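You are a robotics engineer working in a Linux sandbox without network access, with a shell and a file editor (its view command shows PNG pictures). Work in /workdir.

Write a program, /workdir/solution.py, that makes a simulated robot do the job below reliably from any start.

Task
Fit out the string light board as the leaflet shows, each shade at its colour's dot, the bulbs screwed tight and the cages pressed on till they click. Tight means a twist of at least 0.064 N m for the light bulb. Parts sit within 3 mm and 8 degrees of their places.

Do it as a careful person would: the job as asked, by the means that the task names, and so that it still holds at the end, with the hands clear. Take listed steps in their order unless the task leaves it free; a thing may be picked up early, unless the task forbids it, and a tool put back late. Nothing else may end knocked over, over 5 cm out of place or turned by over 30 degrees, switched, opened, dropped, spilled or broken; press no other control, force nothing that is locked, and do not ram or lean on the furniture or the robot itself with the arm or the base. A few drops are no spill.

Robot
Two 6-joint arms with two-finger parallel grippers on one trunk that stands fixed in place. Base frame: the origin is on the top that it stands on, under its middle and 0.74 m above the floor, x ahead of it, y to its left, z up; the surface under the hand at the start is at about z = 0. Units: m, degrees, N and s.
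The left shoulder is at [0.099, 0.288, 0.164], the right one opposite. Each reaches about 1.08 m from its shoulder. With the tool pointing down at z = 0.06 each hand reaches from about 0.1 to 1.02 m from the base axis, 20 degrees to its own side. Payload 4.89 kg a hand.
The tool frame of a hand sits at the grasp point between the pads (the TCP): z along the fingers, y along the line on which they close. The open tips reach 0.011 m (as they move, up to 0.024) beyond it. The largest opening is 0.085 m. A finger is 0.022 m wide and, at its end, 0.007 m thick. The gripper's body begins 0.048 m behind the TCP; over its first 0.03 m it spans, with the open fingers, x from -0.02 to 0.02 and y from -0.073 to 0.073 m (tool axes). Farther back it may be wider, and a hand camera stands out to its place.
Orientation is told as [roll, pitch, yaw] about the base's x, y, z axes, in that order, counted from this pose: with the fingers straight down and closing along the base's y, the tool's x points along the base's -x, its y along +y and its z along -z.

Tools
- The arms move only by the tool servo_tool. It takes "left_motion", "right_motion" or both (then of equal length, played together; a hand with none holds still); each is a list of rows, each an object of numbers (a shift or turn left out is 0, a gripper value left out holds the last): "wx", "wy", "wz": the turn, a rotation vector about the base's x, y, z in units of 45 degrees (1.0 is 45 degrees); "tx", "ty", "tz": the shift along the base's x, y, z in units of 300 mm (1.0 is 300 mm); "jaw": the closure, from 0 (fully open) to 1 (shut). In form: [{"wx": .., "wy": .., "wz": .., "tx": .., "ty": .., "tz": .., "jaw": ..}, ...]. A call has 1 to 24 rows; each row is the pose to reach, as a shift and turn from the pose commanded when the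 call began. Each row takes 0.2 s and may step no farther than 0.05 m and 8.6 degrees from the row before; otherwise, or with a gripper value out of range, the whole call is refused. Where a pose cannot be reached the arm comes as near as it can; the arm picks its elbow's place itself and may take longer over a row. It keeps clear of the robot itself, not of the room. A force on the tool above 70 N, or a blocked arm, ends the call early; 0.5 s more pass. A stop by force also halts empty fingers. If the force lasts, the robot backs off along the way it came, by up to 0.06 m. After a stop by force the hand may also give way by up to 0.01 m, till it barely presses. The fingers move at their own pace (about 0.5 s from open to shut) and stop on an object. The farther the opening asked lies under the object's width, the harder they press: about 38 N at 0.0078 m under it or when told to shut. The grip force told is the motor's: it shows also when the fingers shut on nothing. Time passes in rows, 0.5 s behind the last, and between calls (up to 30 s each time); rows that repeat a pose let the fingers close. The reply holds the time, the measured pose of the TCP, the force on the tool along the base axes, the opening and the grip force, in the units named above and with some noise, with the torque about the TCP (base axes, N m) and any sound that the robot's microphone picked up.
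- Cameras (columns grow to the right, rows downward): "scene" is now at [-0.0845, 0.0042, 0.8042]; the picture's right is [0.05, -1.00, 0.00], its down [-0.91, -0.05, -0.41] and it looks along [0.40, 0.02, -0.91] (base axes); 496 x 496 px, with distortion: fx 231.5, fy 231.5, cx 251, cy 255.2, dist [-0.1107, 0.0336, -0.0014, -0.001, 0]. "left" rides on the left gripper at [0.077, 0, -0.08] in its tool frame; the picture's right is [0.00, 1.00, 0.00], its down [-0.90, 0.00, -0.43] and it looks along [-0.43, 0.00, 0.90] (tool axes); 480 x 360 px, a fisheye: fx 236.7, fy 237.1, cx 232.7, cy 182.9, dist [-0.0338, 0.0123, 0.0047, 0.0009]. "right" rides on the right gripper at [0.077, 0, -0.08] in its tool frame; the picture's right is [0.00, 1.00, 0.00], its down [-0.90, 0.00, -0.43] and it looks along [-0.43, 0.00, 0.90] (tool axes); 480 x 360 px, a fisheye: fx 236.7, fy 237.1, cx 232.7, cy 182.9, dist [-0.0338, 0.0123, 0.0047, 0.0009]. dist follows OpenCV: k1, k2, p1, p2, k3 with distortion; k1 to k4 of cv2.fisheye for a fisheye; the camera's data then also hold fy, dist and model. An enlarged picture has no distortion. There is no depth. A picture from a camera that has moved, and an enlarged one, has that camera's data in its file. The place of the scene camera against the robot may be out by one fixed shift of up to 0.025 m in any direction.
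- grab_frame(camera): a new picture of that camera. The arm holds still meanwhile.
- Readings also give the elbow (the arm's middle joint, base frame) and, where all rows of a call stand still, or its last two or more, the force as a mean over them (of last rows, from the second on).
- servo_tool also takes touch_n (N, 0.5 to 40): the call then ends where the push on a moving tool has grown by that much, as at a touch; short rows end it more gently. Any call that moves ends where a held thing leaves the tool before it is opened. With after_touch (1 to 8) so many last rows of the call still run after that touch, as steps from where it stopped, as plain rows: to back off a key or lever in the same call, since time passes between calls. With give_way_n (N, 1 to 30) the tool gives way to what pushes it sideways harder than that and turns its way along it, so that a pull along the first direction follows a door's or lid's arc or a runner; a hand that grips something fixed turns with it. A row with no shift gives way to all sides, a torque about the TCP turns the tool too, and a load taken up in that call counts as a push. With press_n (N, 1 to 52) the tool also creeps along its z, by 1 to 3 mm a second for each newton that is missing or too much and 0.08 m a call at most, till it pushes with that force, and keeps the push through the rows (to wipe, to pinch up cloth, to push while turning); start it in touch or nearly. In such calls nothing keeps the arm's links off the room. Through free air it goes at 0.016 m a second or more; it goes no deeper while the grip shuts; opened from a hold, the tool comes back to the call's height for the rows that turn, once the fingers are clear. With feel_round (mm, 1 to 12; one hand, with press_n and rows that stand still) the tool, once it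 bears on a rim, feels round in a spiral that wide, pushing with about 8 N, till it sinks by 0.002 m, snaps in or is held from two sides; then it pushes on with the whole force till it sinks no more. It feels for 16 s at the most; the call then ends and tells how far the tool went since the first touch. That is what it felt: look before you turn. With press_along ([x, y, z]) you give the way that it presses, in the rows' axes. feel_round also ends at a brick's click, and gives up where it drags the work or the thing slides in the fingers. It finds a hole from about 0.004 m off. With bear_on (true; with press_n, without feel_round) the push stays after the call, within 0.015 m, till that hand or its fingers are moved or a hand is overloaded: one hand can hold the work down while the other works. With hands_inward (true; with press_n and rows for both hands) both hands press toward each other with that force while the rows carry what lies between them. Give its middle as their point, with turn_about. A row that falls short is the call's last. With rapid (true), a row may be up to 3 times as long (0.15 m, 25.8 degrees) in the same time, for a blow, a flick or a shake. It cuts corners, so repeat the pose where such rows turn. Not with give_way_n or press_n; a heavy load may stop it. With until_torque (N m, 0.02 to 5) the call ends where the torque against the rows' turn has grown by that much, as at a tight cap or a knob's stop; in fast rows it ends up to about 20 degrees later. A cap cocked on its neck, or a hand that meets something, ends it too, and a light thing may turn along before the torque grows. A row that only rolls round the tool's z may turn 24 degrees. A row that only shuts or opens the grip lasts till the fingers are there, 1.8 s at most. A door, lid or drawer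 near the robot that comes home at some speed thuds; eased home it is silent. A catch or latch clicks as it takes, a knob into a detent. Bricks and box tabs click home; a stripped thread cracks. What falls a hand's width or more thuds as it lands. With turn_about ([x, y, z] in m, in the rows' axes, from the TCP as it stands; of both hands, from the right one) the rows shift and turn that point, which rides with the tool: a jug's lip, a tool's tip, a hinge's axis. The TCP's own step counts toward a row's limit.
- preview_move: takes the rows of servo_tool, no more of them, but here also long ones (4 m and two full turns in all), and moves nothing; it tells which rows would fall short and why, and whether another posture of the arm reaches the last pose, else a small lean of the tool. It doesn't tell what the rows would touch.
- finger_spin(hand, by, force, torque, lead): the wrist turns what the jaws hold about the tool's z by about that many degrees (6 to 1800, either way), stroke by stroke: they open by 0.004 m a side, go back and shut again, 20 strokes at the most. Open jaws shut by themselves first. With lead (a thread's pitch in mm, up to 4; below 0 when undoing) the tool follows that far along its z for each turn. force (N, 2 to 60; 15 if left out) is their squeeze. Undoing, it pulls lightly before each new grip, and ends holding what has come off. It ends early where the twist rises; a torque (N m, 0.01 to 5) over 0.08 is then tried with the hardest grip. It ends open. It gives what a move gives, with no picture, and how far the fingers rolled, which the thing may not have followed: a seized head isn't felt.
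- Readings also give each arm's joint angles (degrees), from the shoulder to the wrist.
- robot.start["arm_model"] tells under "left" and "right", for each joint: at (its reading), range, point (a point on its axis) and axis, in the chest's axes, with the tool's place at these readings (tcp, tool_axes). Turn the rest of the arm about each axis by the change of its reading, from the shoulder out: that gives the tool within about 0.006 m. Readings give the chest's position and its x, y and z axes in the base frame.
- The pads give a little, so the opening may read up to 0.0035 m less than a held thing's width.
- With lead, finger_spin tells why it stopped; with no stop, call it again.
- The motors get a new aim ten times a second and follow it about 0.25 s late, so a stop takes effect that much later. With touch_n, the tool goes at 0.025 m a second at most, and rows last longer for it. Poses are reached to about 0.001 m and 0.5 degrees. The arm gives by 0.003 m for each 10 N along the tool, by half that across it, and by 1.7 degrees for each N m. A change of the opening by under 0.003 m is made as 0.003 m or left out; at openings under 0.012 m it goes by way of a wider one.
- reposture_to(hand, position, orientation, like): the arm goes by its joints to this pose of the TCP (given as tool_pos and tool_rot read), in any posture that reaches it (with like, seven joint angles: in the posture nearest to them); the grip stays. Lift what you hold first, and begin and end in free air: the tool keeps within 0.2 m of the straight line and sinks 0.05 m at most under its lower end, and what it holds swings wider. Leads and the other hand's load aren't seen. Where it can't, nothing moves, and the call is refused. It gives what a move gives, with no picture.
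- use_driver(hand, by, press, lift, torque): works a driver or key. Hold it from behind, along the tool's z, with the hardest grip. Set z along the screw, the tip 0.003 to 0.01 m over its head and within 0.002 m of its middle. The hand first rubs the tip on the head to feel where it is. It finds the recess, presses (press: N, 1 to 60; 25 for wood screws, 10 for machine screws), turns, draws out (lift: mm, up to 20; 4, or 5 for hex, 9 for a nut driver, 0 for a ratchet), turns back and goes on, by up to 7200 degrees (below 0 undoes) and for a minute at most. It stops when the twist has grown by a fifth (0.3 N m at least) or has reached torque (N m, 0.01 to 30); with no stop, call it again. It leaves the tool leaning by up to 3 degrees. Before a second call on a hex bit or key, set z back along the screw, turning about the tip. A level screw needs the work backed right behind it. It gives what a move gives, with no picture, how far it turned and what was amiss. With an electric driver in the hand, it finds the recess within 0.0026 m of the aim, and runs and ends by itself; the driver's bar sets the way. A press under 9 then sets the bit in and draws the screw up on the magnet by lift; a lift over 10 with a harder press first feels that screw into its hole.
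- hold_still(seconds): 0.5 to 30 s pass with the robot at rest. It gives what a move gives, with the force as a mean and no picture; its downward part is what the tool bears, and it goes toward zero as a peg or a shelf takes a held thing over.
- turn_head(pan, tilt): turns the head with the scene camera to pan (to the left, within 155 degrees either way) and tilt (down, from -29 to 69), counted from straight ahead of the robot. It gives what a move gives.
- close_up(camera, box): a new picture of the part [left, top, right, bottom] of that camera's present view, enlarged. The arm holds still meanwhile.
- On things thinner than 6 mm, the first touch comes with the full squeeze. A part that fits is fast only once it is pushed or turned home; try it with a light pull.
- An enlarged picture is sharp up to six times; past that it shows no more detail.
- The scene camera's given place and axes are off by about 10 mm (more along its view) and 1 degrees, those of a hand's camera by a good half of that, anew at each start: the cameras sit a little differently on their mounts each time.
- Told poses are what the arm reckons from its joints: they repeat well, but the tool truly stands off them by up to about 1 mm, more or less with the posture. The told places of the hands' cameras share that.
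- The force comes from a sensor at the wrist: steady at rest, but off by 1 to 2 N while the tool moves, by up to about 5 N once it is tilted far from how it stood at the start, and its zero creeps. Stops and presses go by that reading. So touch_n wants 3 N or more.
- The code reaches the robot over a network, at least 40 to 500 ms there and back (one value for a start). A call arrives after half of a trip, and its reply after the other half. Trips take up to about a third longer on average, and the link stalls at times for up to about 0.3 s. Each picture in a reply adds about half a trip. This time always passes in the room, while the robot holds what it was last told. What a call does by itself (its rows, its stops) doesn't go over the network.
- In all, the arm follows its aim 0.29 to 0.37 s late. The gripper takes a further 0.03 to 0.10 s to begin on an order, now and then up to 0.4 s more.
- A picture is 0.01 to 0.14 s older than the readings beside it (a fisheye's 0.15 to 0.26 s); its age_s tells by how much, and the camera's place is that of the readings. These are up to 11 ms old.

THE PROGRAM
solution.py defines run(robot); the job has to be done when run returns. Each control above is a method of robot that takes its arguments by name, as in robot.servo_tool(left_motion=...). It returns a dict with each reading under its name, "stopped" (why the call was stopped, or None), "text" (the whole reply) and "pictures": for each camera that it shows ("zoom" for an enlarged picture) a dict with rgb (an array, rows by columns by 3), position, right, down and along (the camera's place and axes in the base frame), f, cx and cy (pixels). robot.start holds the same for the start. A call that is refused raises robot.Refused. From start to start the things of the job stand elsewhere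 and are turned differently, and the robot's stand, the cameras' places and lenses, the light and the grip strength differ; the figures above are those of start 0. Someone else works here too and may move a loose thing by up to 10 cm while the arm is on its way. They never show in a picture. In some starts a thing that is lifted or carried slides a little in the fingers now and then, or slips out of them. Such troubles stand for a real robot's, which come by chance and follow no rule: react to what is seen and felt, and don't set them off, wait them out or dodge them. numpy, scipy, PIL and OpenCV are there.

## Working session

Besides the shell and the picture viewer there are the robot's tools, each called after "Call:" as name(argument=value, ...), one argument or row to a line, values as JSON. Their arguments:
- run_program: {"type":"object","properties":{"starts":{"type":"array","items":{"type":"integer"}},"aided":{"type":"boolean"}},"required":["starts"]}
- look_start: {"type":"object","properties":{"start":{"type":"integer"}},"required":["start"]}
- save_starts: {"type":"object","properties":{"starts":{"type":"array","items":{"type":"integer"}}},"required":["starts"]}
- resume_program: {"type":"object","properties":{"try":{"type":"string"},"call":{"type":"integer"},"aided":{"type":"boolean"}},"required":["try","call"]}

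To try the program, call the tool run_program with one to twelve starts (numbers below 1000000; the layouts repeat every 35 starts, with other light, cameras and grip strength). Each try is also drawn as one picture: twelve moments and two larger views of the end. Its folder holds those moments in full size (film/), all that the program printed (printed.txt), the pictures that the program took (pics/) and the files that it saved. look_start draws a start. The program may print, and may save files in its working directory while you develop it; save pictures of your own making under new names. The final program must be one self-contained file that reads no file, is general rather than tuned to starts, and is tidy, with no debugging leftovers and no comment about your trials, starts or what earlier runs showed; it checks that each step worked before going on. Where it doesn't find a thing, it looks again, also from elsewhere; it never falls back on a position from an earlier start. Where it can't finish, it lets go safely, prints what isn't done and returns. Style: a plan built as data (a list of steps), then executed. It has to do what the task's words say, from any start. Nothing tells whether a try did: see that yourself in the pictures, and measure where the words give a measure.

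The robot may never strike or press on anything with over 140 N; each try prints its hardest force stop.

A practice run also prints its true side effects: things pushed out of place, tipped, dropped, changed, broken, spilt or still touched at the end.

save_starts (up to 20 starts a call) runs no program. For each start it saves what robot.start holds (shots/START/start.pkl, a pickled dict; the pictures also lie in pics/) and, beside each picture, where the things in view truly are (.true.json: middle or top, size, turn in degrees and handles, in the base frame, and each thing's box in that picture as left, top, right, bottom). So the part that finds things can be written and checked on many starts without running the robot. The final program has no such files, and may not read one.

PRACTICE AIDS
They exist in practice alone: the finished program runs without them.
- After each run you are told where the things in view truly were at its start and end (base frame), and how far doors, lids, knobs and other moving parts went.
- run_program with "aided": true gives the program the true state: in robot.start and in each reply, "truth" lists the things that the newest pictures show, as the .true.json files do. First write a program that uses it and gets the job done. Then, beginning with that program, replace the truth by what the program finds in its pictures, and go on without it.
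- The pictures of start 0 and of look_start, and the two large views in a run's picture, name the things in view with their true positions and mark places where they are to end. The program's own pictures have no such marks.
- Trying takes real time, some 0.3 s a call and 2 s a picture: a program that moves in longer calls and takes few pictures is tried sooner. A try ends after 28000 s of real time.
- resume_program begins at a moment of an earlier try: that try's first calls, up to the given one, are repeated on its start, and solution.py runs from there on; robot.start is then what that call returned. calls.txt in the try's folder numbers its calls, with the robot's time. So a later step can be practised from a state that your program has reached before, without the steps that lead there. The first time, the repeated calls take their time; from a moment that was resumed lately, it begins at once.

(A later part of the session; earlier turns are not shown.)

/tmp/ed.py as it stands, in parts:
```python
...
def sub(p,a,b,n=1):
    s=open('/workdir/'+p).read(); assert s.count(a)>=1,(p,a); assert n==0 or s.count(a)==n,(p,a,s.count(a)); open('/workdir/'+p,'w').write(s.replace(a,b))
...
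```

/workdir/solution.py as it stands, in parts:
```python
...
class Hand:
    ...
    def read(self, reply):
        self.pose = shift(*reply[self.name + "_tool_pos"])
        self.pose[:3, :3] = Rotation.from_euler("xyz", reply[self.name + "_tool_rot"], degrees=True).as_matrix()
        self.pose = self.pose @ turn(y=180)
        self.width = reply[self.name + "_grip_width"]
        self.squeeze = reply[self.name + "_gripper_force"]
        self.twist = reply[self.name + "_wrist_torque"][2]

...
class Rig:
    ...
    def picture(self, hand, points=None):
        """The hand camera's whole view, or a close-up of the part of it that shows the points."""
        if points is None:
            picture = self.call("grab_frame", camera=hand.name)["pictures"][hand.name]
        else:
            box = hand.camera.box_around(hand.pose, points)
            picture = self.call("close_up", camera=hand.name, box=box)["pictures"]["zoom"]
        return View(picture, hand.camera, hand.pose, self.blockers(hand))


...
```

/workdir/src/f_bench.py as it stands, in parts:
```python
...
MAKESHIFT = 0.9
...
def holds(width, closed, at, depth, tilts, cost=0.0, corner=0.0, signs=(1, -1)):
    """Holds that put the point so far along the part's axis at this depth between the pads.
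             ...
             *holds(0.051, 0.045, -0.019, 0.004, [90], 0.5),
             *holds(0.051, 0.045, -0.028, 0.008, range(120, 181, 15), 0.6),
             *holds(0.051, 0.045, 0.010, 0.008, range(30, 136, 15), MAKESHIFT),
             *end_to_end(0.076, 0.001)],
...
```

```bash
cd /workdir && cat > /tmp/e5.py <<'P'
exec(open('/tmp/ed.py').read())
sub('src/f_bench.py','''             *holds(0.051, 0.045, -0.028, 0.008, range(120, 181, 15), 0.6),
''','''             *holds(0.051, 0.045, -0.028, 0.008, [120], 0.6),
             *holds(0.051, 0.045, -0.028, 0.008, range(135, 181, 15), MAKESHIFT),
''')
P
python3 /tmp/e5.py && ./build.sh final && python3 -m pyflakes solution.py; awk 'length>120' solution.py | head; python3 -c "exec(open('solution.py').read())" && cp -r src /tmp/src_050 && cat src/a_base.py src/b_arm.py | head -140
```

```text
"""Fits out the string light board: rings, shades, bulbs and cages, in the leaflet's order.

Everything is found with the two hand cameras, which are first calibrated on the board's dots.
Each part is looked at before it is taken, once more in the fingers over its socket, and again
when it has been let go. A part that lies on its side is passed to the other hand, which takes it
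from its top. Poses are 4 x 4 matrices in the base frame; lengths are in metres.
"""
import re
from collections import namedtuple
from contextlib import suppress
from dataclasses import dataclass
from itertools import product

import cv2
import numpy as np
from scipy.optimize import least_squares
from scipy.spatial.transform import Rotation

COLOURS = ("red", "yellow", "green", "blue", "pink")
UP = np.array([0.0, 0.0, 1.0])


class Setback(Exception):
    """A move or a step did not work out; the step may be tried again."""


# ---------------------------------------------------------------- poses

def unit(v):
    v = np.asarray(v, float)
    return v / np.maximum(np.linalg.norm(v, axis=-1, keepdims=True), 1e-12)


def dot(a, b):
    return np.sum(a * b, axis=-1)


def heading(degrees):
    return np.array([np.cos(np.radians(degrees)), np.sin(np.radians(degrees)), 0.0])


def angle_between(a, b):
    return np.degrees(np.arccos(np.clip(dot(unit(a), unit(b)), -1, 1)))


def shift(x=0.0, y=0.0, z=0.0):
    pose = np.eye(4)
    pose[:3, 3] = x, y, z
    return pose


def turn(x=0.0, y=0.0, z=0.0):
    """The rotation whose rotation vector is given in degrees."""
    pose = np.eye(4)
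    pose[:3, :3] = cv2.Rodrigues(np.radians([x, y, z]))[0]
    return pose


def frame(origin, z, x=None):
    """The pose with this origin and z axis whose x axis is nearest to x."""
    z = unit(z)
    if x is None:
        x = np.eye(3)[0 if abs(z[0]) < 0.9 else 1]
    x = unit(x - dot(x, z) * z)
    pose = np.eye(4)
    pose[:3] = np.column_stack([x, np.cross(z, x), z, origin])
    return pose


def inverse(pose):
    back = np.eye(4)
    back[:3, :3] = pose[:3, :3].T
    back[:3, 3] = -pose[:3, 3] @ pose[:3, :3]
    return back


def carry(pose, points):
    """Points of a pose's own frame in the frame around it; pose may be a stack of poses."""
    return points @ np.swapaxes(pose[..., :3, :3], -1, -2) + (pose[:3, 3] if pose.ndim == 2 else pose[:, None, :3, 3])


def turn_between(a, b):
    """The rotation vector, in degrees and base axes, that leads from pose a to pose b."""
    return np.degrees(Rotation.from_matrix(b[..., :3, :3] @ np.swapaxes(a[..., :3, :3], -1, -2)).as_rotvec())


def blend(a, b, share):
    pose = turn(*turn_between(a, b) * share) @ a
    pose[:3, 3] = a[:3, 3] + share * (b[:3, 3] - a[:3, 3])
    return pose


def near(a, b, metres, degrees):
    return np.linalg.norm(a[:3, 3] - b[:3, 3]) < metres and np.linalg.norm(turn_between(a, b)) < degrees


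def raised(pose, height):
    return shift(z=max(0.0, height - pose[2, 3])) @ pose


def hand_pose(position, yaw=0.0, tilt=0.0):
    """Fingers down; at yaw 0 the camera is on the robot's side, and a tilt lifts it over the fingers."""
    return shift(*position) @ turn(z=yaw) @ turn(y=180 + tilt)


# ---------------------------------------------------------------- the robot's body and its surroundings

Solid = namedtuple("Solid", "pose half radius")    # a box of half sizes, grown sideways by a radius

JOINT_LOW = np.array([-160, -88, 8, -58, 25, -168])
JOINT_HIGH = np.array([160, 105, 163, 265, 155, 168])
TIGHTEST_ELBOW = 156
ARM_FEET = [Solid(shift(0.06, y, 0.1), (0, 0, 0.1), 0.085) for y in (0.42, -0.42)]
HEAD_POST = [
    Solid(shift(0, 0, 0.04), (0, 0, 0.04), 0.046),
    Solid(shift(0.01, 0, 0.09), (0.064, 0.028, 0.012), 0),
    Solid(frame((-0.06, 0, 0.45), (-0.19, 0, 1)), (0, 0, 0.36), 0.022),
]


def distances(points, solids):
    """How far each point is from the nearest of the solids; below zero inside one."""
    nearest = np.full(points.shape[:-1], 1.0)
    for pose, half, radius in solids:
        over = np.abs((points - pose[:3, 3]) @ pose[:3, :3]) - half
        x, y, z = over[..., 0], over[..., 1], over[..., 2]
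        side = np.hypot(np.maximum(x, 0), np.maximum(y, 0)) + np.minimum(np.maximum(x, y), 0) - radius
        gap = np.hypot(np.maximum(side, 0), np.maximum(z, 0)) + np.minimum(np.maximum(side, z), 0)
        nearest = np.minimum(nearest, gap)
    return nearest


def gap_to(balls, solids):
    """For each set of balls (rows of x, y, z, radius), the smallest gap to any of the solids."""
    return (distances(balls[..., :3], solids) - balls[..., 3]).min(axis=-1)


def gap_between(balls, others):
    """For each set of balls, the smallest gap to any of the other balls."""
    a, b = balls[..., :3], others[..., :3]
python3.13: No module named pyflakes
```

Call:
run_program(
  starts=[118,169,210,213,214,215,220,221,222,224,225,229],
)

```text
start 118: the program ran to its end; ended at 1752 s after 792 calls; force stops 0; side effects: none; picture: runs/050_start118/film.png
truly, at the start (base frame, m): light board middle [0.332, -0.132, 0.031], turned -88.0 degrees; sealing ring middle [0.207, -0.011, 0.004], turned -10.0 degrees; red shade middle [0.205, -0.422, 0.009], turned 155.0 degrees; yellow shade middle [0.226, 0.146, 0.009], turned -83.0 degrees; sealing ring middle [0.224, -0.073, 0.004], turned -97.0 degrees; green shade middle [0.2, 0.241, 0.009], turned -82.0 degrees; sealing ring middle [0.229, -0.164, 0.004], turned 145.0 degrees; blue shade middle [0.219, -0.29, 0.009], turned -108.0 degrees; sealing ring middle [0.103, -0.157, 0.004], turned -37.0 degrees; pink shade middle [0.193, 0.372, 0.009], turned -68.0 degrees; light bulb middle [0.433, 0.008, 0.044], turned -93.0 degrees; bulb cage middle [0.29, 0.229, 0.025], turned -179.0 degrees; light bulb middle [0.43, -0.05, 0.044], turned -93.0 degrees; bulb cage middle [0.394, 0.265, 0.025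], turned -2.0 degrees; light bulb middle [0.428, -0.108, 0.044], turned -93.0 degrees; bulb cage middle [0.386, 0.186, 0.038], turned -85.0 degrees
truly, at the end (base frame, m): light board middle [0.331, -0.132, 0.031], turned -88.0 degrees; sealing ring middle [0.329, -0.041, 0.049], turned 35.0 degrees; red shade middle [0.326, 0.038, 0.062], turned 156.0 degrees; sealing ring middle [0.336, -0.273, 0.049], turned 50.0 degrees; yellow shade middle [0.328, -0.04, 0.062], turned -93.0 degrees; sealing ring middle [0.331, -0.118, 0.049], turned -91.0 degrees; green shade middle [0.331, -0.118, 0.062], turned -73.0 degrees; sealing ring middle [0.334, -0.197, 0.049], turned 107.0 degrees; blue shade middle [0.334, -0.196, 0.062], turned -176.0 degrees; sealing ring middle [0.327, 0.037, 0.049], turned 138.0 degrees; pink shade middle [0.336, -0.274, 0.062], turned 16.0 degrees; light bulb middle [0.331, -0.118, 0.08], turned -85.0 degrees; bulb cage middle [0.328, -0.04, 0.095], turned -30.0 degrees; light bulb middle [0.328, -0.04, 0.08], turned -147.0 degrees; bulb cage middle [0.334, -0.196, 0.095], turned 151.0 degrees; light bulb middle [0.326, 0.037, 0.08], turned -145.0 degrees
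put_on: the fingers didn't find the ring
put_on: the ring is not where it was seen
put_on: stopped in row 6 (right hand): the held thing left the tool; the commanded pose is now the measured one
put_on: the left arm can't make way
put_on: the left arm can't make way
The board is fitted out.

start 169: the program ran to its end; ended at 1791 s after 829 calls; force stops 0; side effects: none; picture: runs/050_start169/film.png
truly, at the start (base frame, m): light board middle [0.37, -0.47, 0.031], turned -90.0 degrees; sealing ring middle [0.179, -0.357, 0.004], turned 38.0 degrees; red shade middle [0.227, -0.78, 0.009], turned -107.0 degrees; sealing ring middle [0.229, -0.436, 0.004], turned -67.0 degrees; yellow shade middle [0.137, -0.27, 0.009], turned 17.0 degrees; sealing ring middle [0.188, -0.505, 0.004], turned 156.0 degrees; green shade middle [0.186, -0.1, 0.009], turned -176.0 degrees; sealing ring middle [0.251, -0.535, 0.004], turned -66.0 degrees; blue shade middle [0.114, -0.69, 0.009], turned 77.0 degrees; sealing ring middle [0.157, -0.575, 0.004], turned 23.0 degrees; pink shade middle [0.143, -0.002, 0.009], turned 171.0 degrees; light bulb middle [0.463, -0.258, 0.019], turned 3.0 degrees; bulb cage middle [0.286, -0.162, 0.038], turned -68.0 degrees; light bulb middle [0.48, -0.412, 0.044], turned -90.0 degrees; bulb cage middle [0.387, -0.045, 0.025], turned 126.0 degrees; light bulb middle [0.48, -0.47, 0.044], turned -90.0 degrees
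truly, at the end (base frame, m): light board middle [0.387, -0.461, 0.031], turned -90.0 degrees; red shade middle [0.389, -0.291, 0.062], turned -105.0 degrees; sealing ring middle [0.388, -0.369, 0.049], turned -61.0 degrees; yellow shade middle [0.387, -0.369, 0.062], turned -35.0 degrees; sealing ring middle [0.387, -0.524, 0.049], turned -166.0 degrees; green shade middle [0.386, -0.447, 0.062], turned -177.0 degrees; sealing ring middle [0.388, -0.447, 0.049], turned -49.0 degrees; blue shade middle [0.387, -0.525, 0.062], turned 104.0 degrees; sealing ring middle [0.389, -0.29, 0.049], turned 87.0 degrees; pink shade middle [0.385, -0.602, 0.062], turned 30.0 degrees; light bulb middle [0.386, -0.603, 0.08], turned -70.0 degrees; bulb cage middle [0.387, -0.369, 0.095], turned -69.0 degrees; light bulb middle [0.388, -0.369, 0.08], turned -10.0 degrees; bulb cage middle [0.386, -0.447, 0.095], turned 1.0 degrees; light bulb middle [0.387, -0.447, 0.08], turned -84.0 degrees; bulb cage middle [0.389, -0.291, 0.095], turned -99.0 degrees
put_on: the ring had to be moved to where it can be taken well
put_on: the bulb had to be moved to where it can be taken well
put_on: the bulb had to be moved to where it can be taken well
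put_on: the cage had to be moved to where it can be taken well
put_on: the cage had to be moved to where it can be taken well
The board is fitted out.

start 210: the program ran to its end; ended at 1609 s after 738 calls; force stops 0; side effects: none; picture: runs/050_start210/film.png
truly, at the start (base frame, m): light board middle [0.338, 0.057, 0.031], turned -91.0 degrees; sealing ring middle [0.199, 0.174, 0.004], turned -112.0 degrees; red shade middle [0.198, -0.208, 0.009], turned -7.0 degrees; sealing ring middle [0.103, 0.125, 0.004], turned 17.0 degrees; yellow shade middle [0.142, 0.256, 0.009], turned 106.0 degrees; sealing ring middle [0.233, 0.102, 0.004], turned -74.0 degrees; green shade middle [0.203, 0.369, 0.009], turned 36.0 degrees; sealing ring middle [0.103, 0.061, 0.004], turned -142.0 degrees; blue shade middle [0.218, -0.053, 0.009], turned 46.0 degrees; sealing ring middle [0.14, -0.003, 0.004], turned -78.0 degrees; pink shade middle [0.292, 0.47, 0.009], turned -51.0 degrees; light bulb middle [0.441, 0.149, 0.044], turned -92.0 degrees; bulb cage middle [0.315, 0.335, 0.038], turned -90.0 degrees; light bulb middle [0.439, 0.091, 0.044], turned -92.0 degrees; bulb cage middle [0.457, 0.384, 0.025], turned 37.0 degrees; light bulb middle [0.437, 0.033, 0.044], turned -92.0 degrees
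truly, at the end (base frame, m): light board middle [0.343, 0.063, 0.031], turned -92.0 degrees; sealing ring middle [0.343, 0.077, 0.049], turned -119.0 degrees; red shade middle [0.347, 0.233, 0.062], turned -71.0 degrees; sealing ring middle [0.345, 0.155, 0.049], turned 63.0 degrees; yellow shade middle [0.345, 0.156, 0.062], turned 114.0 degrees; sealing ring middle [0.348, 0.234, 0.049], turned 88.0 degrees; green shade middle [0.343, 0.077, 0.062], turned -96.0 degrees; sealing ring middle [0.338, -0.078, 0.049], turned -134.0 degrees; blue shade middle [0.341, 0.0, 0.062], turned 45.0 degrees; sealing ring middle [0.341, -0.001, 0.049], turned 64.0 degrees; pink shade middle [0.339, -0.079, 0.062], turned -93.0 degrees; light bulb middle [0.345, 0.155, 0.08], turned -21.0 degrees; bulb cage middle [0.347, 0.233, 0.095], turned -90.0 degrees; light bulb middle [0.343, 0.077, 0.08], turned -92.0 degrees; bulb cage middle [0.345, 0.156, 0.095], turned 27.0 degrees; light bulb middle [0.348, 0.233, 0.08], turned -20.0 degrees
The board is fitted out.

start 213: the program ran to its end; ended at 1547 s after 781 calls; force stops 0; side effects: none; picture: runs/050_start213/film.png
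truly, at the start (base frame, m): light board middle [0.37, -0.12, 0.031], turned -90.0 degrees; sealing ring middle [0.185, -0.032, 0.004], turned -70.0 degrees; red shade middle [0.198, -0.502, 0.009], turned 47.0 degrees; sealing ring middle [0.282, 0.014, 0.004], turned 34.0 degrees; yellow shade middle [0.1, 0.035, 0.009], turned -104.0 degrees; sealing ring middle [0.208, -0.141, 0.004], turned -84.0 degrees; green shade middle [0.26, 0.181, 0.009], turned -79.0 degrees; sealing ring middle [0.127, -0.14, 0.004], turned -153.0 degrees; sealing ring middle [0.285, -0.303, 0.004], turned -63.0 degrees; pink shade middle [0.236, 0.301, 0.009], turned 134.0 degrees; light bulb middle [0.458, -0.074, 0.044], turned -84.0 degrees; bulb cage middle [0.373, 0.177, 0.025], turned -124.0 degrees; light bulb middle [0.464, -0.132, 0.044], turned -84.0 degrees; bulb cage middle [0.497, 0.291, 0.025], turned -11.0 degrees; light bulb middle [0.47, -0.189, 0.044], turned -84.0 degrees; bulb cage middle [0.458, 0.095, 0.025], turned 167.0 degrees
truly, at the end (base frame, m): light board middle [0.371, -0.12, 0.031], turned -90.0 degrees; red shade middle [0.371, 0.051, 0.062], turned 87.0 degrees; yellow shade middle [0.371, -0.028, 0.062], turned -95.0 degrees; green shade middle [0.37, -0.106, 0.062], turned -79.0 degrees; blue shade middle [0.37, -0.184, 0.062], turned 141.0 degrees; pink shade middle [0.369, -0.262, 0.062], turned 133.0 degrees; light bulb middle [0.371, -0.028, 0.08], turned -83.0 degrees; bulb cage middle [0.371, -0.028, 0.095], turned -2.0 degrees; light bulb middle [0.372, 0.05, 0.08], turned -18.0 degrees; bulb cage middle [0.37, -0.184, 0.095], turned 150.0 degrees; light bulb middle [0.371, -0.106, 0.08], turned -24.0 degrees; bulb cage middle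 [0.371, 0.051, 0.095], turned 1.0 degrees; light bulb middle [0.37, -0.184, 0.08], turned -84.0 degrees; bulb cage middle [0.369, -0.262, 0.095], turned 118.0 degrees; light bulb middle [0.37, -0.262, 0.08], turned 62.0 degrees; bulb cage middle [0.37, -0.106, 0.095], turned 21.0 degrees
put_on: the cage is not where it was seen
The board is fitted out.

start 214: the program ran to its end; ended at 1474 s after 727 calls; force stops 0; side effects: none; picture: runs/050_start214/film.png
truly, at the start (base frame, m): light board middle [0.357, -0.029, 0.031], turned -91.0 degrees; sealing ring middle [0.099, 0.047, 0.004], turned -99.0 degrees; red shade middle [0.188, -0.369, 0.009], turned 14.0 degrees; sealing ring middle [0.17, 0.075, 0.004], turned -164.0 degrees; yellow shade middle [0.207, 0.198, 0.009], turned -153.0 degrees; sealing ring middle [0.272, 0.089, 0.004], turned -106.0 degrees; green shade middle [0.207, 0.325, 0.009], turned 169.0 degrees; sealing ring middle [0.259, 0.007, 0.004], turned 170.0 degrees; blue shade middle [0.228, -0.234, 0.009], turned 171.0 degrees; sealing ring middle [0.258, -0.054, 0.004], turned -167.0 degrees; pink shade middle [0.385, 0.401, 0.009], turned -35.0 degrees; light bulb middle [0.475, 0.152, 0.044], turned -88.0 degrees; bulb cage middle [0.325, 0.279, 0.025], turned 132.0 degrees; light bulb middle [0.477, 0.094, 0.044], turned -88.0 degrees; bulb cage middle [0.548, 0.361, 0.025], turned 133.0 degrees; light bulb middle [0.479, 0.036, 0.044], turned -88.0 degrees
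truly, at the end (base frame, m): light board middle [0.358, -0.026, 0.031], turned -91.0 degrees; sealing ring middle [0.354, -0.167, 0.049], turned -92.0 degrees; red shade middle [0.361, 0.144, 0.062], turned 156.0 degrees; sealing ring middle [0.36, 0.066, 0.049], turned -157.0 degrees; yellow shade middle [0.359, 0.067, 0.062], turned -53.0 degrees; sealing ring middle [0.361, 0.144, 0.049], turned 71.0 degrees; green shade middle [0.358, -0.012, 0.062], turned 150.0 degrees; sealing ring middle [0.358, -0.013, 0.049], turned -136.0 degrees; blue shade middle [0.356, -0.09, 0.062], turned 71.0 degrees; sealing ring middle [0.357, -0.09, 0.049], turned -167.0 degrees; pink shade middle [0.354, -0.167, 0.062], turned -36.0 degrees; light bulb middle [0.357, -0.09, 0.08], turned -87.0 degrees; bulb cage middle [0.354, -0.167, 0.095], turned 169.0 degrees; light bulb middle [0.358, -0.012, 0.08], turned -17.0 degrees; bulb cage middle [0.356, -0.09, 0.095], turned 0.0 degrees; light bulb middle [0.361, 0.144, 0.08], turned -16.0 degrees
The board is fitted out.

start 215: the program ran to its end; ended at 1547 s after 753 calls; force stops 0; side effects: none; picture: runs/050_start215/film.png
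truly, at the start (base frame, m): light board middle [0.384, -0.1, 0.031], turned -88.0 degrees; sealing ring middle [0.189, 0.097, 0.004], turned 120.0 degrees; red shade middle [0.295, -0.454, 0.009], turned -126.0 degrees; sealing ring middle [0.115, -0.099, 0.004], turned -109.0 degrees; yellow shade middle [0.273, 0.064, 0.009], turned -50.0 degrees; sealing ring middle [0.288, -0.041, 0.004], turned -7.0 degrees; green shade middle [0.177, 0.26, 0.009], turned 174.0 degrees; sealing ring middle [0.29, -0.14, 0.004], turned 98.0 degrees; blue shade middle [0.145, -0.246, 0.009], turned 44.0 degrees; sealing ring middle [0.178, -0.129, 0.004], turned -83.0 degrees; pink shade middle [0.321, 0.363, 0.009], turned 43.0 degrees; light bulb middle [0.482, 0.099, 0.044], turned -91.0 degrees; bulb cage middle [0.373, 0.239, 0.025], turned -24.0 degrees; light bulb middle [0.481, 0.041, 0.044], turned -91.0 degrees; bulb cage middle [0.444, 0.361, 0.038], turned -108.0 degrees; light bulb middle [0.48, -0.017, 0.044], turned -91.0 degrees
truly, at the end (base frame, m): light board middle [0.386, -0.1, 0.031], turned -89.0 degrees; red shade middle [0.381, 0.07, 0.062], turned -14.0 degrees; sealing ring middle [0.387, -0.164, 0.049], turned -115.0 degrees; yellow shade middle [0.383, -0.009, 0.062], turned -43.0 degrees; sealing ring middle [0.383, -0.008, 0.049], turned 0.0 degrees; green shade middle [0.385, -0.087, 0.062], turned -95.0 degrees; sealing ring middle [0.385, -0.086, 0.049], turned 88.0 degrees; blue shade middle [0.387, -0.165, 0.062], turned -84.0 degrees; sealing ring middle [0.389, -0.241, 0.049], turned -87.0 degrees; pink shade middle [0.388, -0.243, 0.062], turned 105.0 degrees; light bulb middle [0.389, -0.242, 0.08], turned -92.0 degrees; bulb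 cage middle [0.385, -0.087, 0.095], turned 150.0 degrees; light bulb middle [0.387, -0.164, 0.08], turned -21.0 degrees; bulb cage middle [0.381, 0.07, 0.095], turned 154.0 degrees; light bulb middle [0.384, -0.008, 0.08], turned -157.0 degrees; bulb cage middle [0.383, -0.009, 0.095], turned -105.0 degrees
put_on: the fingers didn't find the shade
put_on: the shade is not where it was seen
The board is fitted out.

start 220: the program ran to its end; ended at 1169 s after 614 calls; force stops 0; side effects: none; picture: runs/050_start220/film.png
truly, at the start (base frame, m): light board middle [0.328, -0.015, 0.031], turned -91.0 degrees; sealing ring middle [0.196, 0.132, 0.004], turned 175.0 degrees; red shade middle [0.215, -0.387, 0.009], turned 10.0 degrees; sealing ring middle [0.168, 0.031, 0.004], turned -63.0 degrees; yellow shade middle [0.101, 0.129, 0.009], turned 135.0 degrees; sealing ring middle [0.234, -0.025, 0.004], turned -77.0 degrees; sealing ring middle [0.136, -0.066, 0.004], turned 110.0 degrees; blue shade middle [0.167, -0.163, 0.009], turned 95.0 degrees; sealing ring middle [0.241, -0.127, 0.004], turned -91.0 degrees; pink shade middle [0.246, 0.365, 0.009], turned -1.0 degrees; light bulb middle [0.434, 0.093, 0.044], turned -89.0 degrees; bulb cage middle [0.302, 0.28, 0.025], turned -176.0 degrees; light bulb middle [0.435, 0.035, 0.044], turned -89.0 degrees; bulb cage middle [0.369, 0.449, 0.025], turned 3.0 degrees; light bulb middle [0.436, -0.023, 0.044], turned -89.0 degrees; bulb cage middle [0.5, 0.265, 0.025], turned 158.0 degrees
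truly, at the end (base frame, m): light board middle [0.337, -0.011, 0.031], turned -91.0 degrees; sealing ring middle [0.339, 0.08, 0.049], turned 180.0 degrees; red shade middle [0.34, 0.159, 0.062], turned 140.0 degrees; sealing ring middle [0.34, 0.159, 0.049], turned 112.0 degrees; yellow shade middle [0.058, 0.103, 0.009], turned 128.0 degrees; sealing ring middle [0.337, 0.004, 0.049], turned -79.0 degrees; green shade middle [0.337, 0.004, 0.062], turned 31.0 degrees; sealing ring middle [0.336, -0.074, 0.049], turned 92.0 degrees; blue shade middle [0.336, -0.075, 0.062], turned 96.0 degrees; sealing ring middle [0.335, -0.153, 0.049], turned -91.0 degrees; pink shade middle [0.335, -0.152, 0.062], turned 99.0 degrees; light bulb middle [0.434, 0.093, 0.044], turned -88.0 degrees; bulb cage middle [0.337, 0.004, 0.095], turned -3.0 degrees; light bulb middle [0.335, -0.153, 0.08], turned -28.0 degrees; bulb cage middle [0.369, 0.449, 0.025], turned 3.0 degrees; light bulb middle [0.336, -0.075, 0.08], turned -12.0 degrees
put_on: the fingers didn't find the shade
put_on: no way to take a shade
put_on: no way to take a shade
put_on: no way to take a shade
put_on: no way to take a shade
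put_on: no way to take a shade
put_on: no way to take a shade
put_on: no way to take a shade
put_on: no way to take a shade
put_on: no way to take a shade
put_on: no way to take a shade
put_on: no way to take a shade
put_on: no way to take a shade
put_on: no way to take a shade
Not done: put_on the shade at the yellow dot
Not done: put_on the bulb at the yellow dot
Not done: tighten the bulb at the yellow dot
Not done: put_on the cage at the yellow dot
Not done: press the cage at the yellow dot

start 221: the program ran to its end; ended at 1555 s after 784 calls; force stops 0; side effects: none; picture: runs/050_start221/film.png
truly, at the start (base frame, m): light board middle [0.359, -0.043, 0.031], turned -88.0 degrees; sealing ring middle [0.106, 0.03, 0.004], turned -115.0 degrees; red shade middle [0.093, -0.265, 0.009], turned -175.0 degrees; sealing ring middle [0.18, -0.011, 0.004], turned -115.0 degrees; yellow shade middle [0.252, 0.119, 0.009], turned -95.0 degrees; sealing ring middle [0.256, 0.023, 0.004], turned -60.0 degrees; green shade middle [0.184, 0.232, 0.009], turned -136.0 degrees; sealing ring middle [0.266, -0.118, 0.004], turned 7.0 degrees; blue shade middle [0.122, -0.155, 0.009], turned 0.0 degrees; sealing ring middle [0.251, -0.245, 0.004], turned 7.0 degrees; pink shade middle [0.288, 0.351, 0.009], turned 101.0 degrees; light bulb middle [0.453, 0.039, 0.044], turned -84.0 degrees; bulb cage middle [0.314, 0.248, 0.025], turned 90.0 degrees; light bulb middle [0.459, -0.018, 0.044], turned -84.0 degrees; bulb cage middle [0.392, 0.336, 0.025], turned 107.0 degrees; light bulb middle [0.465, -0.076, 0.044], turned -84.0 degrees
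truly, at the end (base frame, m): light board middle [0.36, -0.041, 0.031], turned -88.0 degrees; sealing ring middle [0.364, -0.182, 0.049], turned -113.0 degrees; red shade middle [0.354, 0.13, 0.062], turned -104.0 degrees; sealing ring middle [0.357, 0.05, 0.049], turned -135.0 degrees; yellow shade middle [0.357, 0.052, 0.062], turned -89.0 degrees; green shade middle [0.359, -0.027, 0.062], turned -73.0 degrees; sealing ring middle [0.36, -0.027, 0.049], turned 2.0 degrees; blue shade middle [0.362, -0.104, 0.062], turned -58.0 degrees; sealing ring middle [0.362, -0.106, 0.049], turned 3.0 degrees; pink shade middle [0.365, -0.182, 0.062], turned 151.0 degrees; light bulb middle [0.357, 0.051, 0.08], turned -16.0 degrees; bulb cage middle [0.365, -0.182, 0.095], turned 69.0 degrees; light bulb middle [0.362, -0.104, 0.08], turned -163.0 degrees; bulb cage middle [0.362, -0.104, 0.095], turned 169.0 degrees; light bulb middle [0.365, -0.182, 0.08], turned -67.0 degrees; bulb cage middle [0.359, -0.027, 0.095], turned 4.0 degrees
put_on: the fingers met something on the way in
put_on: the shade is not where it was seen
The board is fitted out.

start 222: the program ran to its end; ended at 1568 s after 799 calls; force stops 0; side effects: none; picture: runs/050_start222/film.png
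truly, at the start (base frame, m): light board middle [0.37, -0.07, 0.031], turned -90.0 degrees; sealing ring middle [0.25, 0.049, 0.004], turned -165.0 degrees; red shade middle [0.239, -0.366, 0.009], turned 54.0 degrees; sealing ring middle [0.249, -0.062, 0.004], turned 159.0 degrees; yellow shade middle [0.205, 0.154, 0.009], turned -85.0 degrees; sealing ring middle [0.149, -0.025, 0.004], turned 57.0 degrees; green shade middle [0.154, 0.234, 0.009], turned 99.0 degrees; sealing ring middle [0.272, -0.139, 0.004], turned 143.0 degrees; blue shade middle [0.254, -0.279, 0.009], turned -90.0 degrees; sealing ring middle [0.165, -0.195, 0.004], turned 96.0 degrees; pink shade middle [0.223, 0.321, 0.009], turned -156.0 degrees; light bulb middle [0.461, 0.11, 0.019], turned -114.0 degrees; bulb cage middle [0.483, 0.263, 0.025], turned -30.0 degrees; light bulb middle [0.48, -0.012, 0.044], turned -90.0 degrees; bulb cage middle [0.362, 0.303, 0.025], turned -27.0 degrees; light bulb middle [0.48, -0.07, 0.044], turned -90.0 degrees
truly, at the end (base frame, m): light board middle [0.372, -0.067, 0.031], turned -90.0 degrees; red shade middle [0.372, 0.102, 0.062], turned 142.0 degrees; yellow shade middle [0.372, 0.025, 0.062], turned -85.0 degrees; sealing ring middle [0.373, -0.132, 0.049], turned 21.0 degrees; green shade middle [0.372, -0.053, 0.062], turned -132.0 degrees; blue shade middle [0.372, -0.132, 0.062], turned -91.0 degrees; sealing ring middle [0.372, -0.21, 0.049], turned 88.0 degrees; pink shade middle [0.372, -0.21, 0.062], turned -56.0 degrees; light bulb middle [0.372, -0.131, 0.08], turned 43.0 degrees; bulb cage middle [0.372, -0.132, 0.095], turned -179.0 degrees; light bulb middle [0.372, 0.025, 0.08], turned -19.0 degrees; bulb cage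 middle [0.372, -0.21, 0.095], turned 178.0 degrees; light bulb middle [0.372, -0.053, 0.08], turned -86.0 degrees; bulb cage middle [0.372, 0.025, 0.095], turned -100.0 degrees; light bulb middle [0.372, 0.103, 0.08], turned -161.0 degrees; bulb cage middle [0.372, -0.053, 0.095], turned 2.0 degrees
put_on: the fingers didn't find the shade
put_on: the shade is not where it was seen
put_on: the bulb had to be moved to where it can be taken well
The board is fitted out.

start 224: the program ran to its end; ended at 1538 s after 780 calls; force stops 0; side effects: none; picture: runs/050_start224/film.png
truly, at the start (base frame, m): light board middle [0.32, -0.12, 0.031], turned -90.0 degrees; sealing ring middle [0.22, -0.014, 0.004], turned 140.0 degrees; red shade middle [0.314, -0.566, 0.009], turned -80.0 degrees; sealing ring middle [0.07, -0.142, 0.004], turned -61.0 degrees; yellow shade middle [0.198, 0.079, 0.009], turned 5.0 degrees; sealing ring middle [0.137, -0.17, 0.004], turned -91.0 degrees; green shade middle [0.171, 0.179, 0.009], turned -78.0 degrees; sealing ring middle [0.203, -0.102, 0.004], turned -118.0 degrees; blue shade middle [0.197, -0.321, 0.009], turned -80.0 degrees; sealing ring middle [0.078, -0.224, 0.004], turned 147.0 degrees; pink shade middle [0.068, 0.253, 0.009], turned 47.0 degrees; light bulb middle [0.43, 0.016, 0.044], turned -96.0 degrees; bulb cage middle [0.285, 0.178, 0.025], turned -8.0 degrees; light bulb middle [0.424, -0.042, 0.044], turned -96.0 degrees; bulb cage middle [0.425, 0.298, 0.025], turned -138.0 degrees; light bulb middle [0.418, -0.1, 0.044], turned -96.0 degrees
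truly, at the end (base frame, m): light board middle [0.313, -0.123, 0.031], turned -90.0 degrees; sealing ring middle [0.312, -0.031, 0.049], turned 153.0 degrees; red shade middle [0.312, 0.048, 0.062], turned -20.0 degrees; sealing ring middle [0.313, -0.109, 0.049], turned -118.0 degrees; yellow shade middle [0.312, -0.031, 0.062], turned 5.0 degrees; sealing ring middle [0.314, -0.187, 0.049], turned -89.0 degrees; green shade middle [0.313, -0.109, 0.062], turned -77.0 degrees; sealing ring middle [0.311, 0.046, 0.049], turned 46.0 degrees; blue shade middle [0.313, -0.186, 0.062], turned 109.0 degrees; sealing ring middle [0.314, -0.265, 0.049], turned 149.0 degrees; pink shade middle [0.313, -0.264, 0.062], turned -4.0 degrees; light bulb middle [0.314, -0.187, 0.08], turned -98.0 degrees; bulb cage middle [0.313, -0.109, 0.095], turned 151.0 degrees; light bulb middle [0.313, -0.031, 0.08], turned -153.0 degrees; bulb cage middle [0.313, -0.186, 0.095], turned 122.0 degrees; light bulb middle [0.313, -0.109, 0.08], turned -89.0 degrees
put_on: the fingers didn't find the ring
put_on: the ring is not where it was seen
The board is fitted out.

start 225: the program ran to its end; ended at 1553 s after 783 calls; force stops 0; side effects: none; picture: runs/050_start225/film.png
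truly, at the start (base frame, m): light board middle [0.37, 0.03, 0.031], turned -90.0 degrees; sealing ring middle [0.271, 0.156, 0.004], turned -21.0 degrees; red shade middle [0.126, -0.263, 0.009], turned 157.0 degrees; sealing ring middle [0.258, 0.069, 0.004], turned 116.0 degrees; yellow shade middle [0.277, 0.24, 0.009], turned -87.0 degrees; sealing ring middle [0.181, 0.156, 0.004], turned 88.0 degrees; green shade middle [0.247, 0.35, 0.009], turned -23.0 degrees; sealing ring middle [0.198, -0.028, 0.004], turned -141.0 degrees; blue shade middle [0.223, -0.193, 0.009], turned -104.0 degrees; sealing ring middle [0.271, -0.063, 0.004], turned -94.0 degrees; pink shade middle [0.342, 0.392, 0.009], turned -122.0 degrees; light bulb middle [0.487, 0.215, 0.019], turned 122.0 degrees; bulb cage middle [0.438, 0.361, 0.025], turned -17.0 degrees; light bulb middle [0.48, 0.088, 0.044], turned -90.0 degrees; bulb cage middle [0.398, 0.492, 0.025], turned -26.0 degrees; light bulb middle [0.48, 0.03, 0.044], turned -90.0 degrees
truly, at the end (base frame, m): light board middle [0.374, 0.034, 0.031], turned -91.0 degrees; sealing ring middle [0.372, -0.03, 0.049], turned -45.0 degrees; red shade middle [0.378, 0.204, 0.062], turned -134.0 degrees; yellow shade middle [0.376, 0.126, 0.062], turned -88.0 degrees; sealing ring middle [0.37, -0.109, 0.049], turned 144.0 degrees; green shade middle [0.375, 0.048, 0.062], turned 75.0 degrees; blue shade middle [0.372, -0.03, 0.062], turned -166.0 degrees; pink shade middle [0.37, -0.108, 0.062], turned -125.0 degrees; light bulb middle [0.37, -0.108, 0.08], turned 0.0 degrees; bulb cage middle [0.376, 0.126, 0.095], turned -33.0 degrees; light bulb middle [0.376, 0.126, 0.08], turned -91.0 degrees; bulb cage middle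 [0.37, -0.108, 0.095], turned 0.0 degrees; light bulb middle [0.378, 0.204, 0.08], turned -159.0 degrees; bulb cage middle [0.378, 0.204, 0.095], turned -153.0 degrees; light bulb middle [0.374, 0.048, 0.08], turned -91.0 degrees; bulb cage middle [0.372, -0.03, 0.095], turned -11.0 degrees
put_on: the shade is not where it was seen
The board is fitted out.

start 229: the program ran to its end; ended at 1777 s after 737 calls; force stops 0; side effects: none; picture: runs/050_start229/film.png
truly, at the start (base frame, m): light board middle [0.37, -0.07, 0.031], turned -90.0 degrees; sealing ring middle [0.256, 0.132, 0.004], turned -86.0 degrees; red shade middle [0.24, -0.345, 0.009], turned -122.0 degrees; sealing ring middle [0.273, 0.022, 0.004], turned 110.0 degrees; yellow shade middle [0.145, 0.127, 0.009], turned -166.0 degrees; sealing ring middle [0.262, -0.09, 0.004], turned 109.0 degrees; green shade middle [0.314, 0.231, 0.009], turned 107.0 degrees; sealing ring middle [0.127, -0.153, 0.004], turned 88.0 degrees; blue shade middle [0.147, -0.245, 0.009], turned -152.0 degrees; sealing ring middle [0.286, -0.233, 0.004], turned -170.0 degrees; pink shade middle [0.212, 0.325, 0.009], turned -114.0 degrees; light bulb middle [0.472, 0.013, 0.044], turned -86.0 degrees; bulb cage middle [0.413, 0.265, 0.038], turned -87.0 degrees; light bulb middle [0.476, -0.045, 0.044], turned -86.0 degrees; bulb cage middle [0.308, 0.337, 0.025], turned -13.0 degrees; light bulb middle [0.48, -0.103, 0.044], turned -86.0 degrees
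truly, at the end (base frame, m): light board middle [0.365, -0.071, 0.031], turned -90.0 degrees; sealing ring middle [0.365, 0.02, 0.049], turned -92.0 degrees; red shade middle [0.365, 0.098, 0.062], turned -103.0 degrees; sealing ring middle [0.365, 0.099, 0.049], turned -67.0 degrees; yellow shade middle [0.365, 0.02, 0.062], turned -165.0 degrees; sealing ring middle [0.366, -0.058, 0.049], turned 118.0 degrees; green shade middle [0.364, -0.057, 0.062], turned 96.0 degrees; sealing ring middle [0.365, -0.135, 0.049], turned 91.0 degrees; blue shade middle [0.365, -0.135, 0.062], turned -153.0 degrees; sealing ring middle [0.365, -0.212, 0.049], turned -173.0 degrees; pink shade middle [0.365, -0.213, 0.062], turned 45.0 degrees; light bulb middle [0.365, 0.021, 0.08], turned -11.0 degrees; bulb cage middle [0.365, 0.098, 0.095], turned -147.0 degrees; light bulb middle [0.365, -0.057, 0.08], turned -149.0 degrees; bulb cage middle [0.365, -0.213, 0.095], turned 176.0 degrees; light bulb middle [0.365, -0.135, 0.08], turned -82.0 degrees
The board is fitted out.
```

View /workdir/runs/050_start220/film.png

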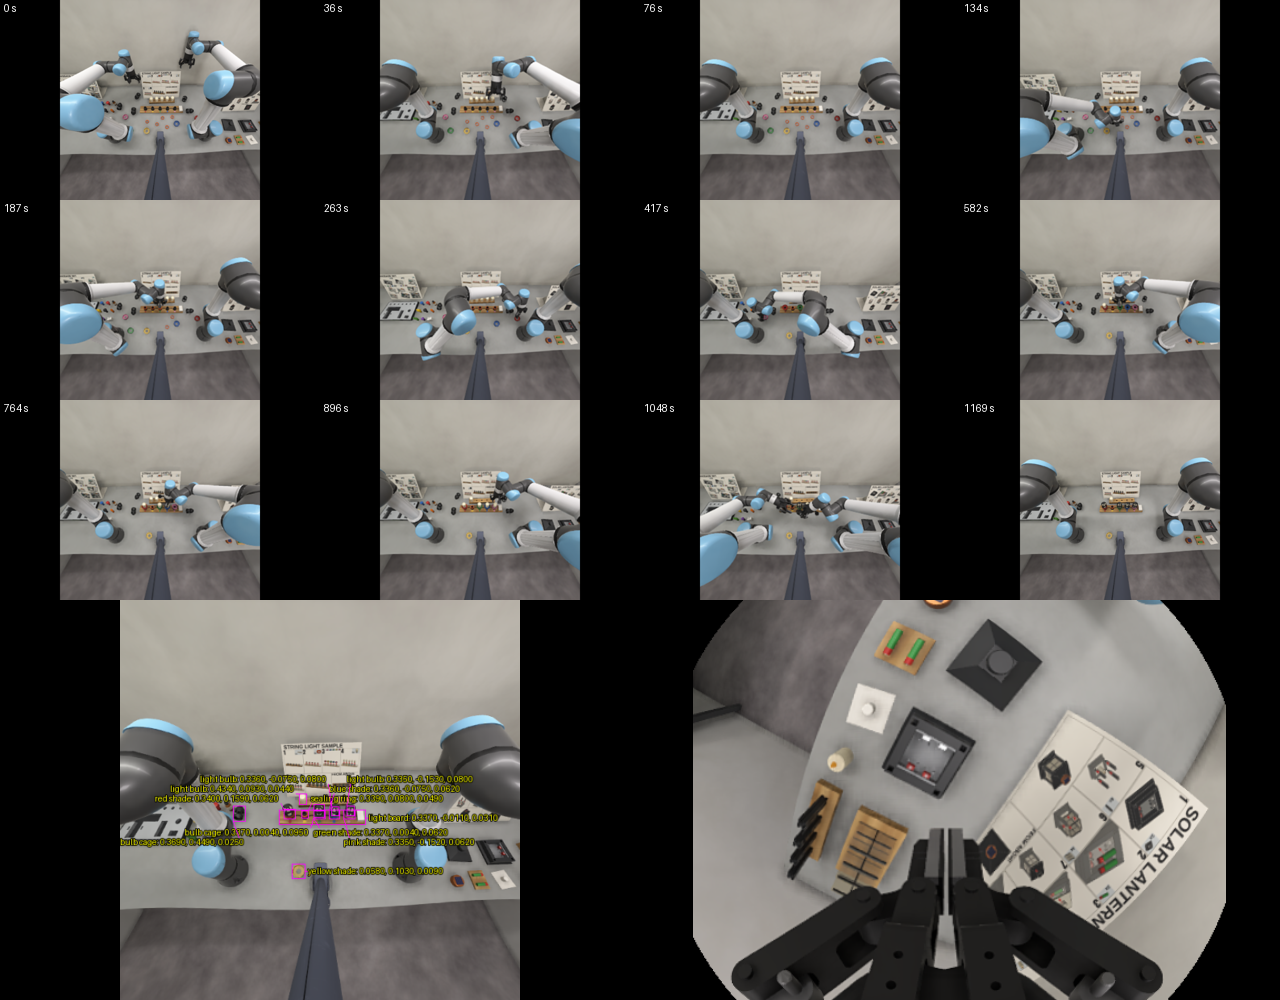

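```bash
cd /workdir; cp solution.py /tmp/solution_050.py; sed -n 35,150p src/b_arm.py; ls runs/050_start220/pics | wc -l; grep -n "close_up\|grab" runs/050_start220/calls.txt | awk '{printf "%s:%s ", $1, $4}' | sed 's/[0-9]*:\([0-9]*\):/\1:/g; s/close_up/c/g; s/grab_frame/g/g'
```

```text
    a, b = balls[..., :3], others[..., :3]
    apart = np.sqrt(np.abs(dot(a, a)[..., :, None] + dot(b, b)[..., None, :] - 2 * a @ np.swapaxes(b, -1, -2)))
    return (apart - balls[..., :, None, 3] - others[..., None, :, 3]).min(axis=(-1, -2))


def moved_balls(poses, balls):
    centres = carry(poses, balls[:, :3])
    return np.concatenate([centres, np.broadcast_to(balls[:, 3:], centres.shape[:-1] + (1,))], axis=-1)


def tip_reach(opening):
    """How far the finger tips stand beyond the TCP at an opening."""
    return float(np.interp(opening, (0, 0.017, 0.033, 0.043, 0.051, 0.058, 0.068, 0.085),
                           (0.024, 0.0241, 0.0232, 0.0221, 0.0208, 0.0193, 0.0166, 0.011)))


def finger_balls(opening):
    tip, inner = tip_reach(opening), opening / 2
    one = [(x, inner + 0.0038, tip - back, 0.0038) for x in (-0.0075, 0, 0.0075) for back in (0.0038, 0.012)]
    one += [(x, inner + 0.006, tip - back, 0.006) for x in (-0.0055, 0.0055) for back in (0.022, 0.033)]
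    one += [(x, inner + out, tip - back, 0.010)
            for x in (-0.009, 0.009) for out, back in ((0.01, 0.047), (0.022, 0.052))]
    one += [(0, (inner + 0.076) / 2, (tip - 0.137) / 2, 0.017), (0, 0.054, -0.085, 0.019)]
    return np.array([(x, side * y, z, r) for side in (-1, 1) for x, y, z, r in one])


PALM_BALLS = np.array(
    [(0, y, -0.069, 0.021) for y in (-0.022, 0, 0.022)]
    + [(0, 0, z, 0.041) for z in (-0.115, -0.145, -0.175, -0.205)]
    + [(-0.04, y, -0.097, 0.019) for y in (-0.008, 0.008)]    # the box opposite the camera
    + [(0.079, 0, -0.095, 0.026), (0.05, 0, -0.11, 0.022)])


def gripper_balls(opening):
    return np.concatenate([finger_balls(opening), PALM_BALLS])


class Arm:
    """One arm's kinematics, worked out as for the left one and mirrored for the right."""

    LINKS = ((0, 1, 3, 0.075), (1, 2, 3, 0.06), (2, 3, 10, 0.052), (3, 4, 3, 0.058),
             (4, 5, 10, 0.041), (5, 6, 3, 0.043), (6, 7, 3, 0.043))
    NEAR_BASE = 16    # so many of the balls make up the foot, the shoulder and the upper arm

    def __init__(self, side):
        self.side = side
        self.mirror = np.array([1.0, side, 1.0])
        self.base = np.array([0.06, 0.42, 0.164])

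    def wrist(self, position, z):
        """The wrist's centre, the arm plane's axes and the fifth joint's axis, all mirrored to the left."""
        centre = position - 0.242 * z
        out = centre - self.base
        span = np.maximum(np.hypot(out[..., 0], out[..., 1]), 1e-6)
        bearing = np.arctan2(out[..., 1], out[..., 0]) + np.arcsin(np.minimum(0.134 / span, 1))
        ahead = np.stack([np.cos(bearing), np.sin(bearing), 0 * bearing], axis=-1)
        across = np.cross(UP, ahead)
        return centre, span, bearing, ahead, across, unit(np.cross(z, across))

    def posture(self, poses):
        """For tool poses: the six joint angles, whether the arm can take them, and the arm's balls."""
        x, z, position = (poses[:, :3, k] * self.mirror for k in (0, 2, 3))
        centre, span, bearing, ahead, across, axis = self.wrist(position, z)
        crook = centre - 0.1 * axis
        reach, rise = dot(crook - self.base, ahead), crook[:, 2] - self.base[2]
        bend = np.arccos(np.clip((reach ** 2 + rise ** 2 - 0.425 ** 2 - 0.392 ** 2) / (2 * 0.425 * 0.392), -1, 1))
        lean = np.arctan2(reach, rise) - np.arctan2(0.392 * np.sin(bend), 0.425 + 0.392 * np.cos(bend))
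        pitch = np.arctan2(-axis[:, 2], dot(axis, ahead))
        joints = np.degrees(np.column_stack([
            -bearing, lean, bend, lean + bend - pitch, np.arccos(np.clip(-dot(z, across), -1, 1)),
            np.arctan2(dot(x, np.cross(z, axis)), -dot(x, axis))]))
        able = ((joints > JOINT_LOW) & (joints < JOINT_HIGH)).all(axis=1) & (span > 0.16) & (reach > 0.03)
        shoulder = self.base - 0.138 * across
        elbow = shoulder + 0.425 * (np.sin(lean)[:, None] * ahead + np.cos(lean)[:, None] * UP)
        ends = [self.base * (1, 1, 0) + 0 * ahead, self.base + 0 * ahead, shoulder, elbow, elbow + 0.131 * across,
                crook + 0.127 * across, crook, centre]
        ends = np.array(ends) * self.mirror
        balls = [np.column_stack([ends[a] + (ends[b] - ends[a]) * k / count, np.full(len(poses), radius)])
                 for a, b, count, radius in self.LINKS for k in range(1, count + 1)]
        return joints, able, np.stack(balls, axis=1)

    def roll(self, pose):
        return self.posture(pose[None])[0][0, 5]

    def clockwise_room(self, pose):
        """How many degrees the wrist can still turn a screw in."""
        return JOINT_HIGH[5] - 4 + self.side * self.roll(pose)

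    def sided(self, pose):
        """A pose given for the left hand, as it is for this one."""
        flip = np.diag([*self.mirror, 1])
        return flip @ pose @ flip

    def leg(self, start, goal, swing=False):
        """Close-set poses from start to goal, straight or swinging round the arm's base."""
        rolls = np.radians([self.roll(start), self.roll(goal)])
        a, b = start[:3, 3] * self.mirror, goal[:3, 3] * self.mirror
        count = 2 + int(max(np.linalg.norm(b - a) / 0.006, angle_between(start[:3, 2], goal[:3, 2]) / 2,
                            np.degrees(abs(rolls[1] - rolls[0])) / 3))
        share = np.linspace(0, 1, count)[:, None]
        position = a + share * (b - a)
        if swing:
            first, last = (complex(*(p - self.base)[:2]) for p in (a, b))
            around = (abs(first) + share * (abs(last) - abs(first))) * np.exp(
                1j * (np.angle(first) + share * (np.angle(last) - np.angle(first))))
            position[:, :2] = self.base[:2] + np.column_stack([around.real, around.imag])
        z = unit(start[:3, 2] + share * (goal[:3, 2] - start[:3, 2])) * self.mirror
        axis = self.wrist(position, z)[-1]
        roll = rolls[0] + share * (rolls[1] - rolls[0])
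        x = -np.cos(roll) * axis + np.sin(roll) * np.cross(z, axis)
        x, z, position = x * self.mirror, z * self.mirror, position * self.mirror
        poses = np.tile(np.eye(4), (count, 1, 1))
        poses[:, :3] = np.stack([x, np.cross(z, x), z, position], axis=-1)
        return poses


200
5:g 7:g 9:g 11:g 13:g 15:g 18:g 20:g 22:g 24:g 26:g 28:g 30:g 32:g 34:g 36:g 38:g 40:g 42:g 44:g 50:g 52:g 54:g 56:g 58:g 60:g 62:g 64:g 66:c 74:c 79:c 81:c 88:c 93:c 95:c 102:c 107:c 109:c 116:c 122:c 134:c 136:c 143:c 148:c 151:c 159:c 167:c 169:c 180:c 186:c 194:c 200:c 202:c 209:c 217:c 222:c 230:c 236:c 238:c 245:c 252:c 254:c 309:c 311:c 318:c 325:c 326:c 365:c 367:c 374:c 381:c 382:c 421:c 423:c 431:c 441:c 442:c 487:c 489:c 497:c 503:c 504:c 511:c 519:c 530:c 536:c 537:c 547:c 555:c 567:c 573:c 574:c 581:c 589:c 600:c 606:c 607:c 
```

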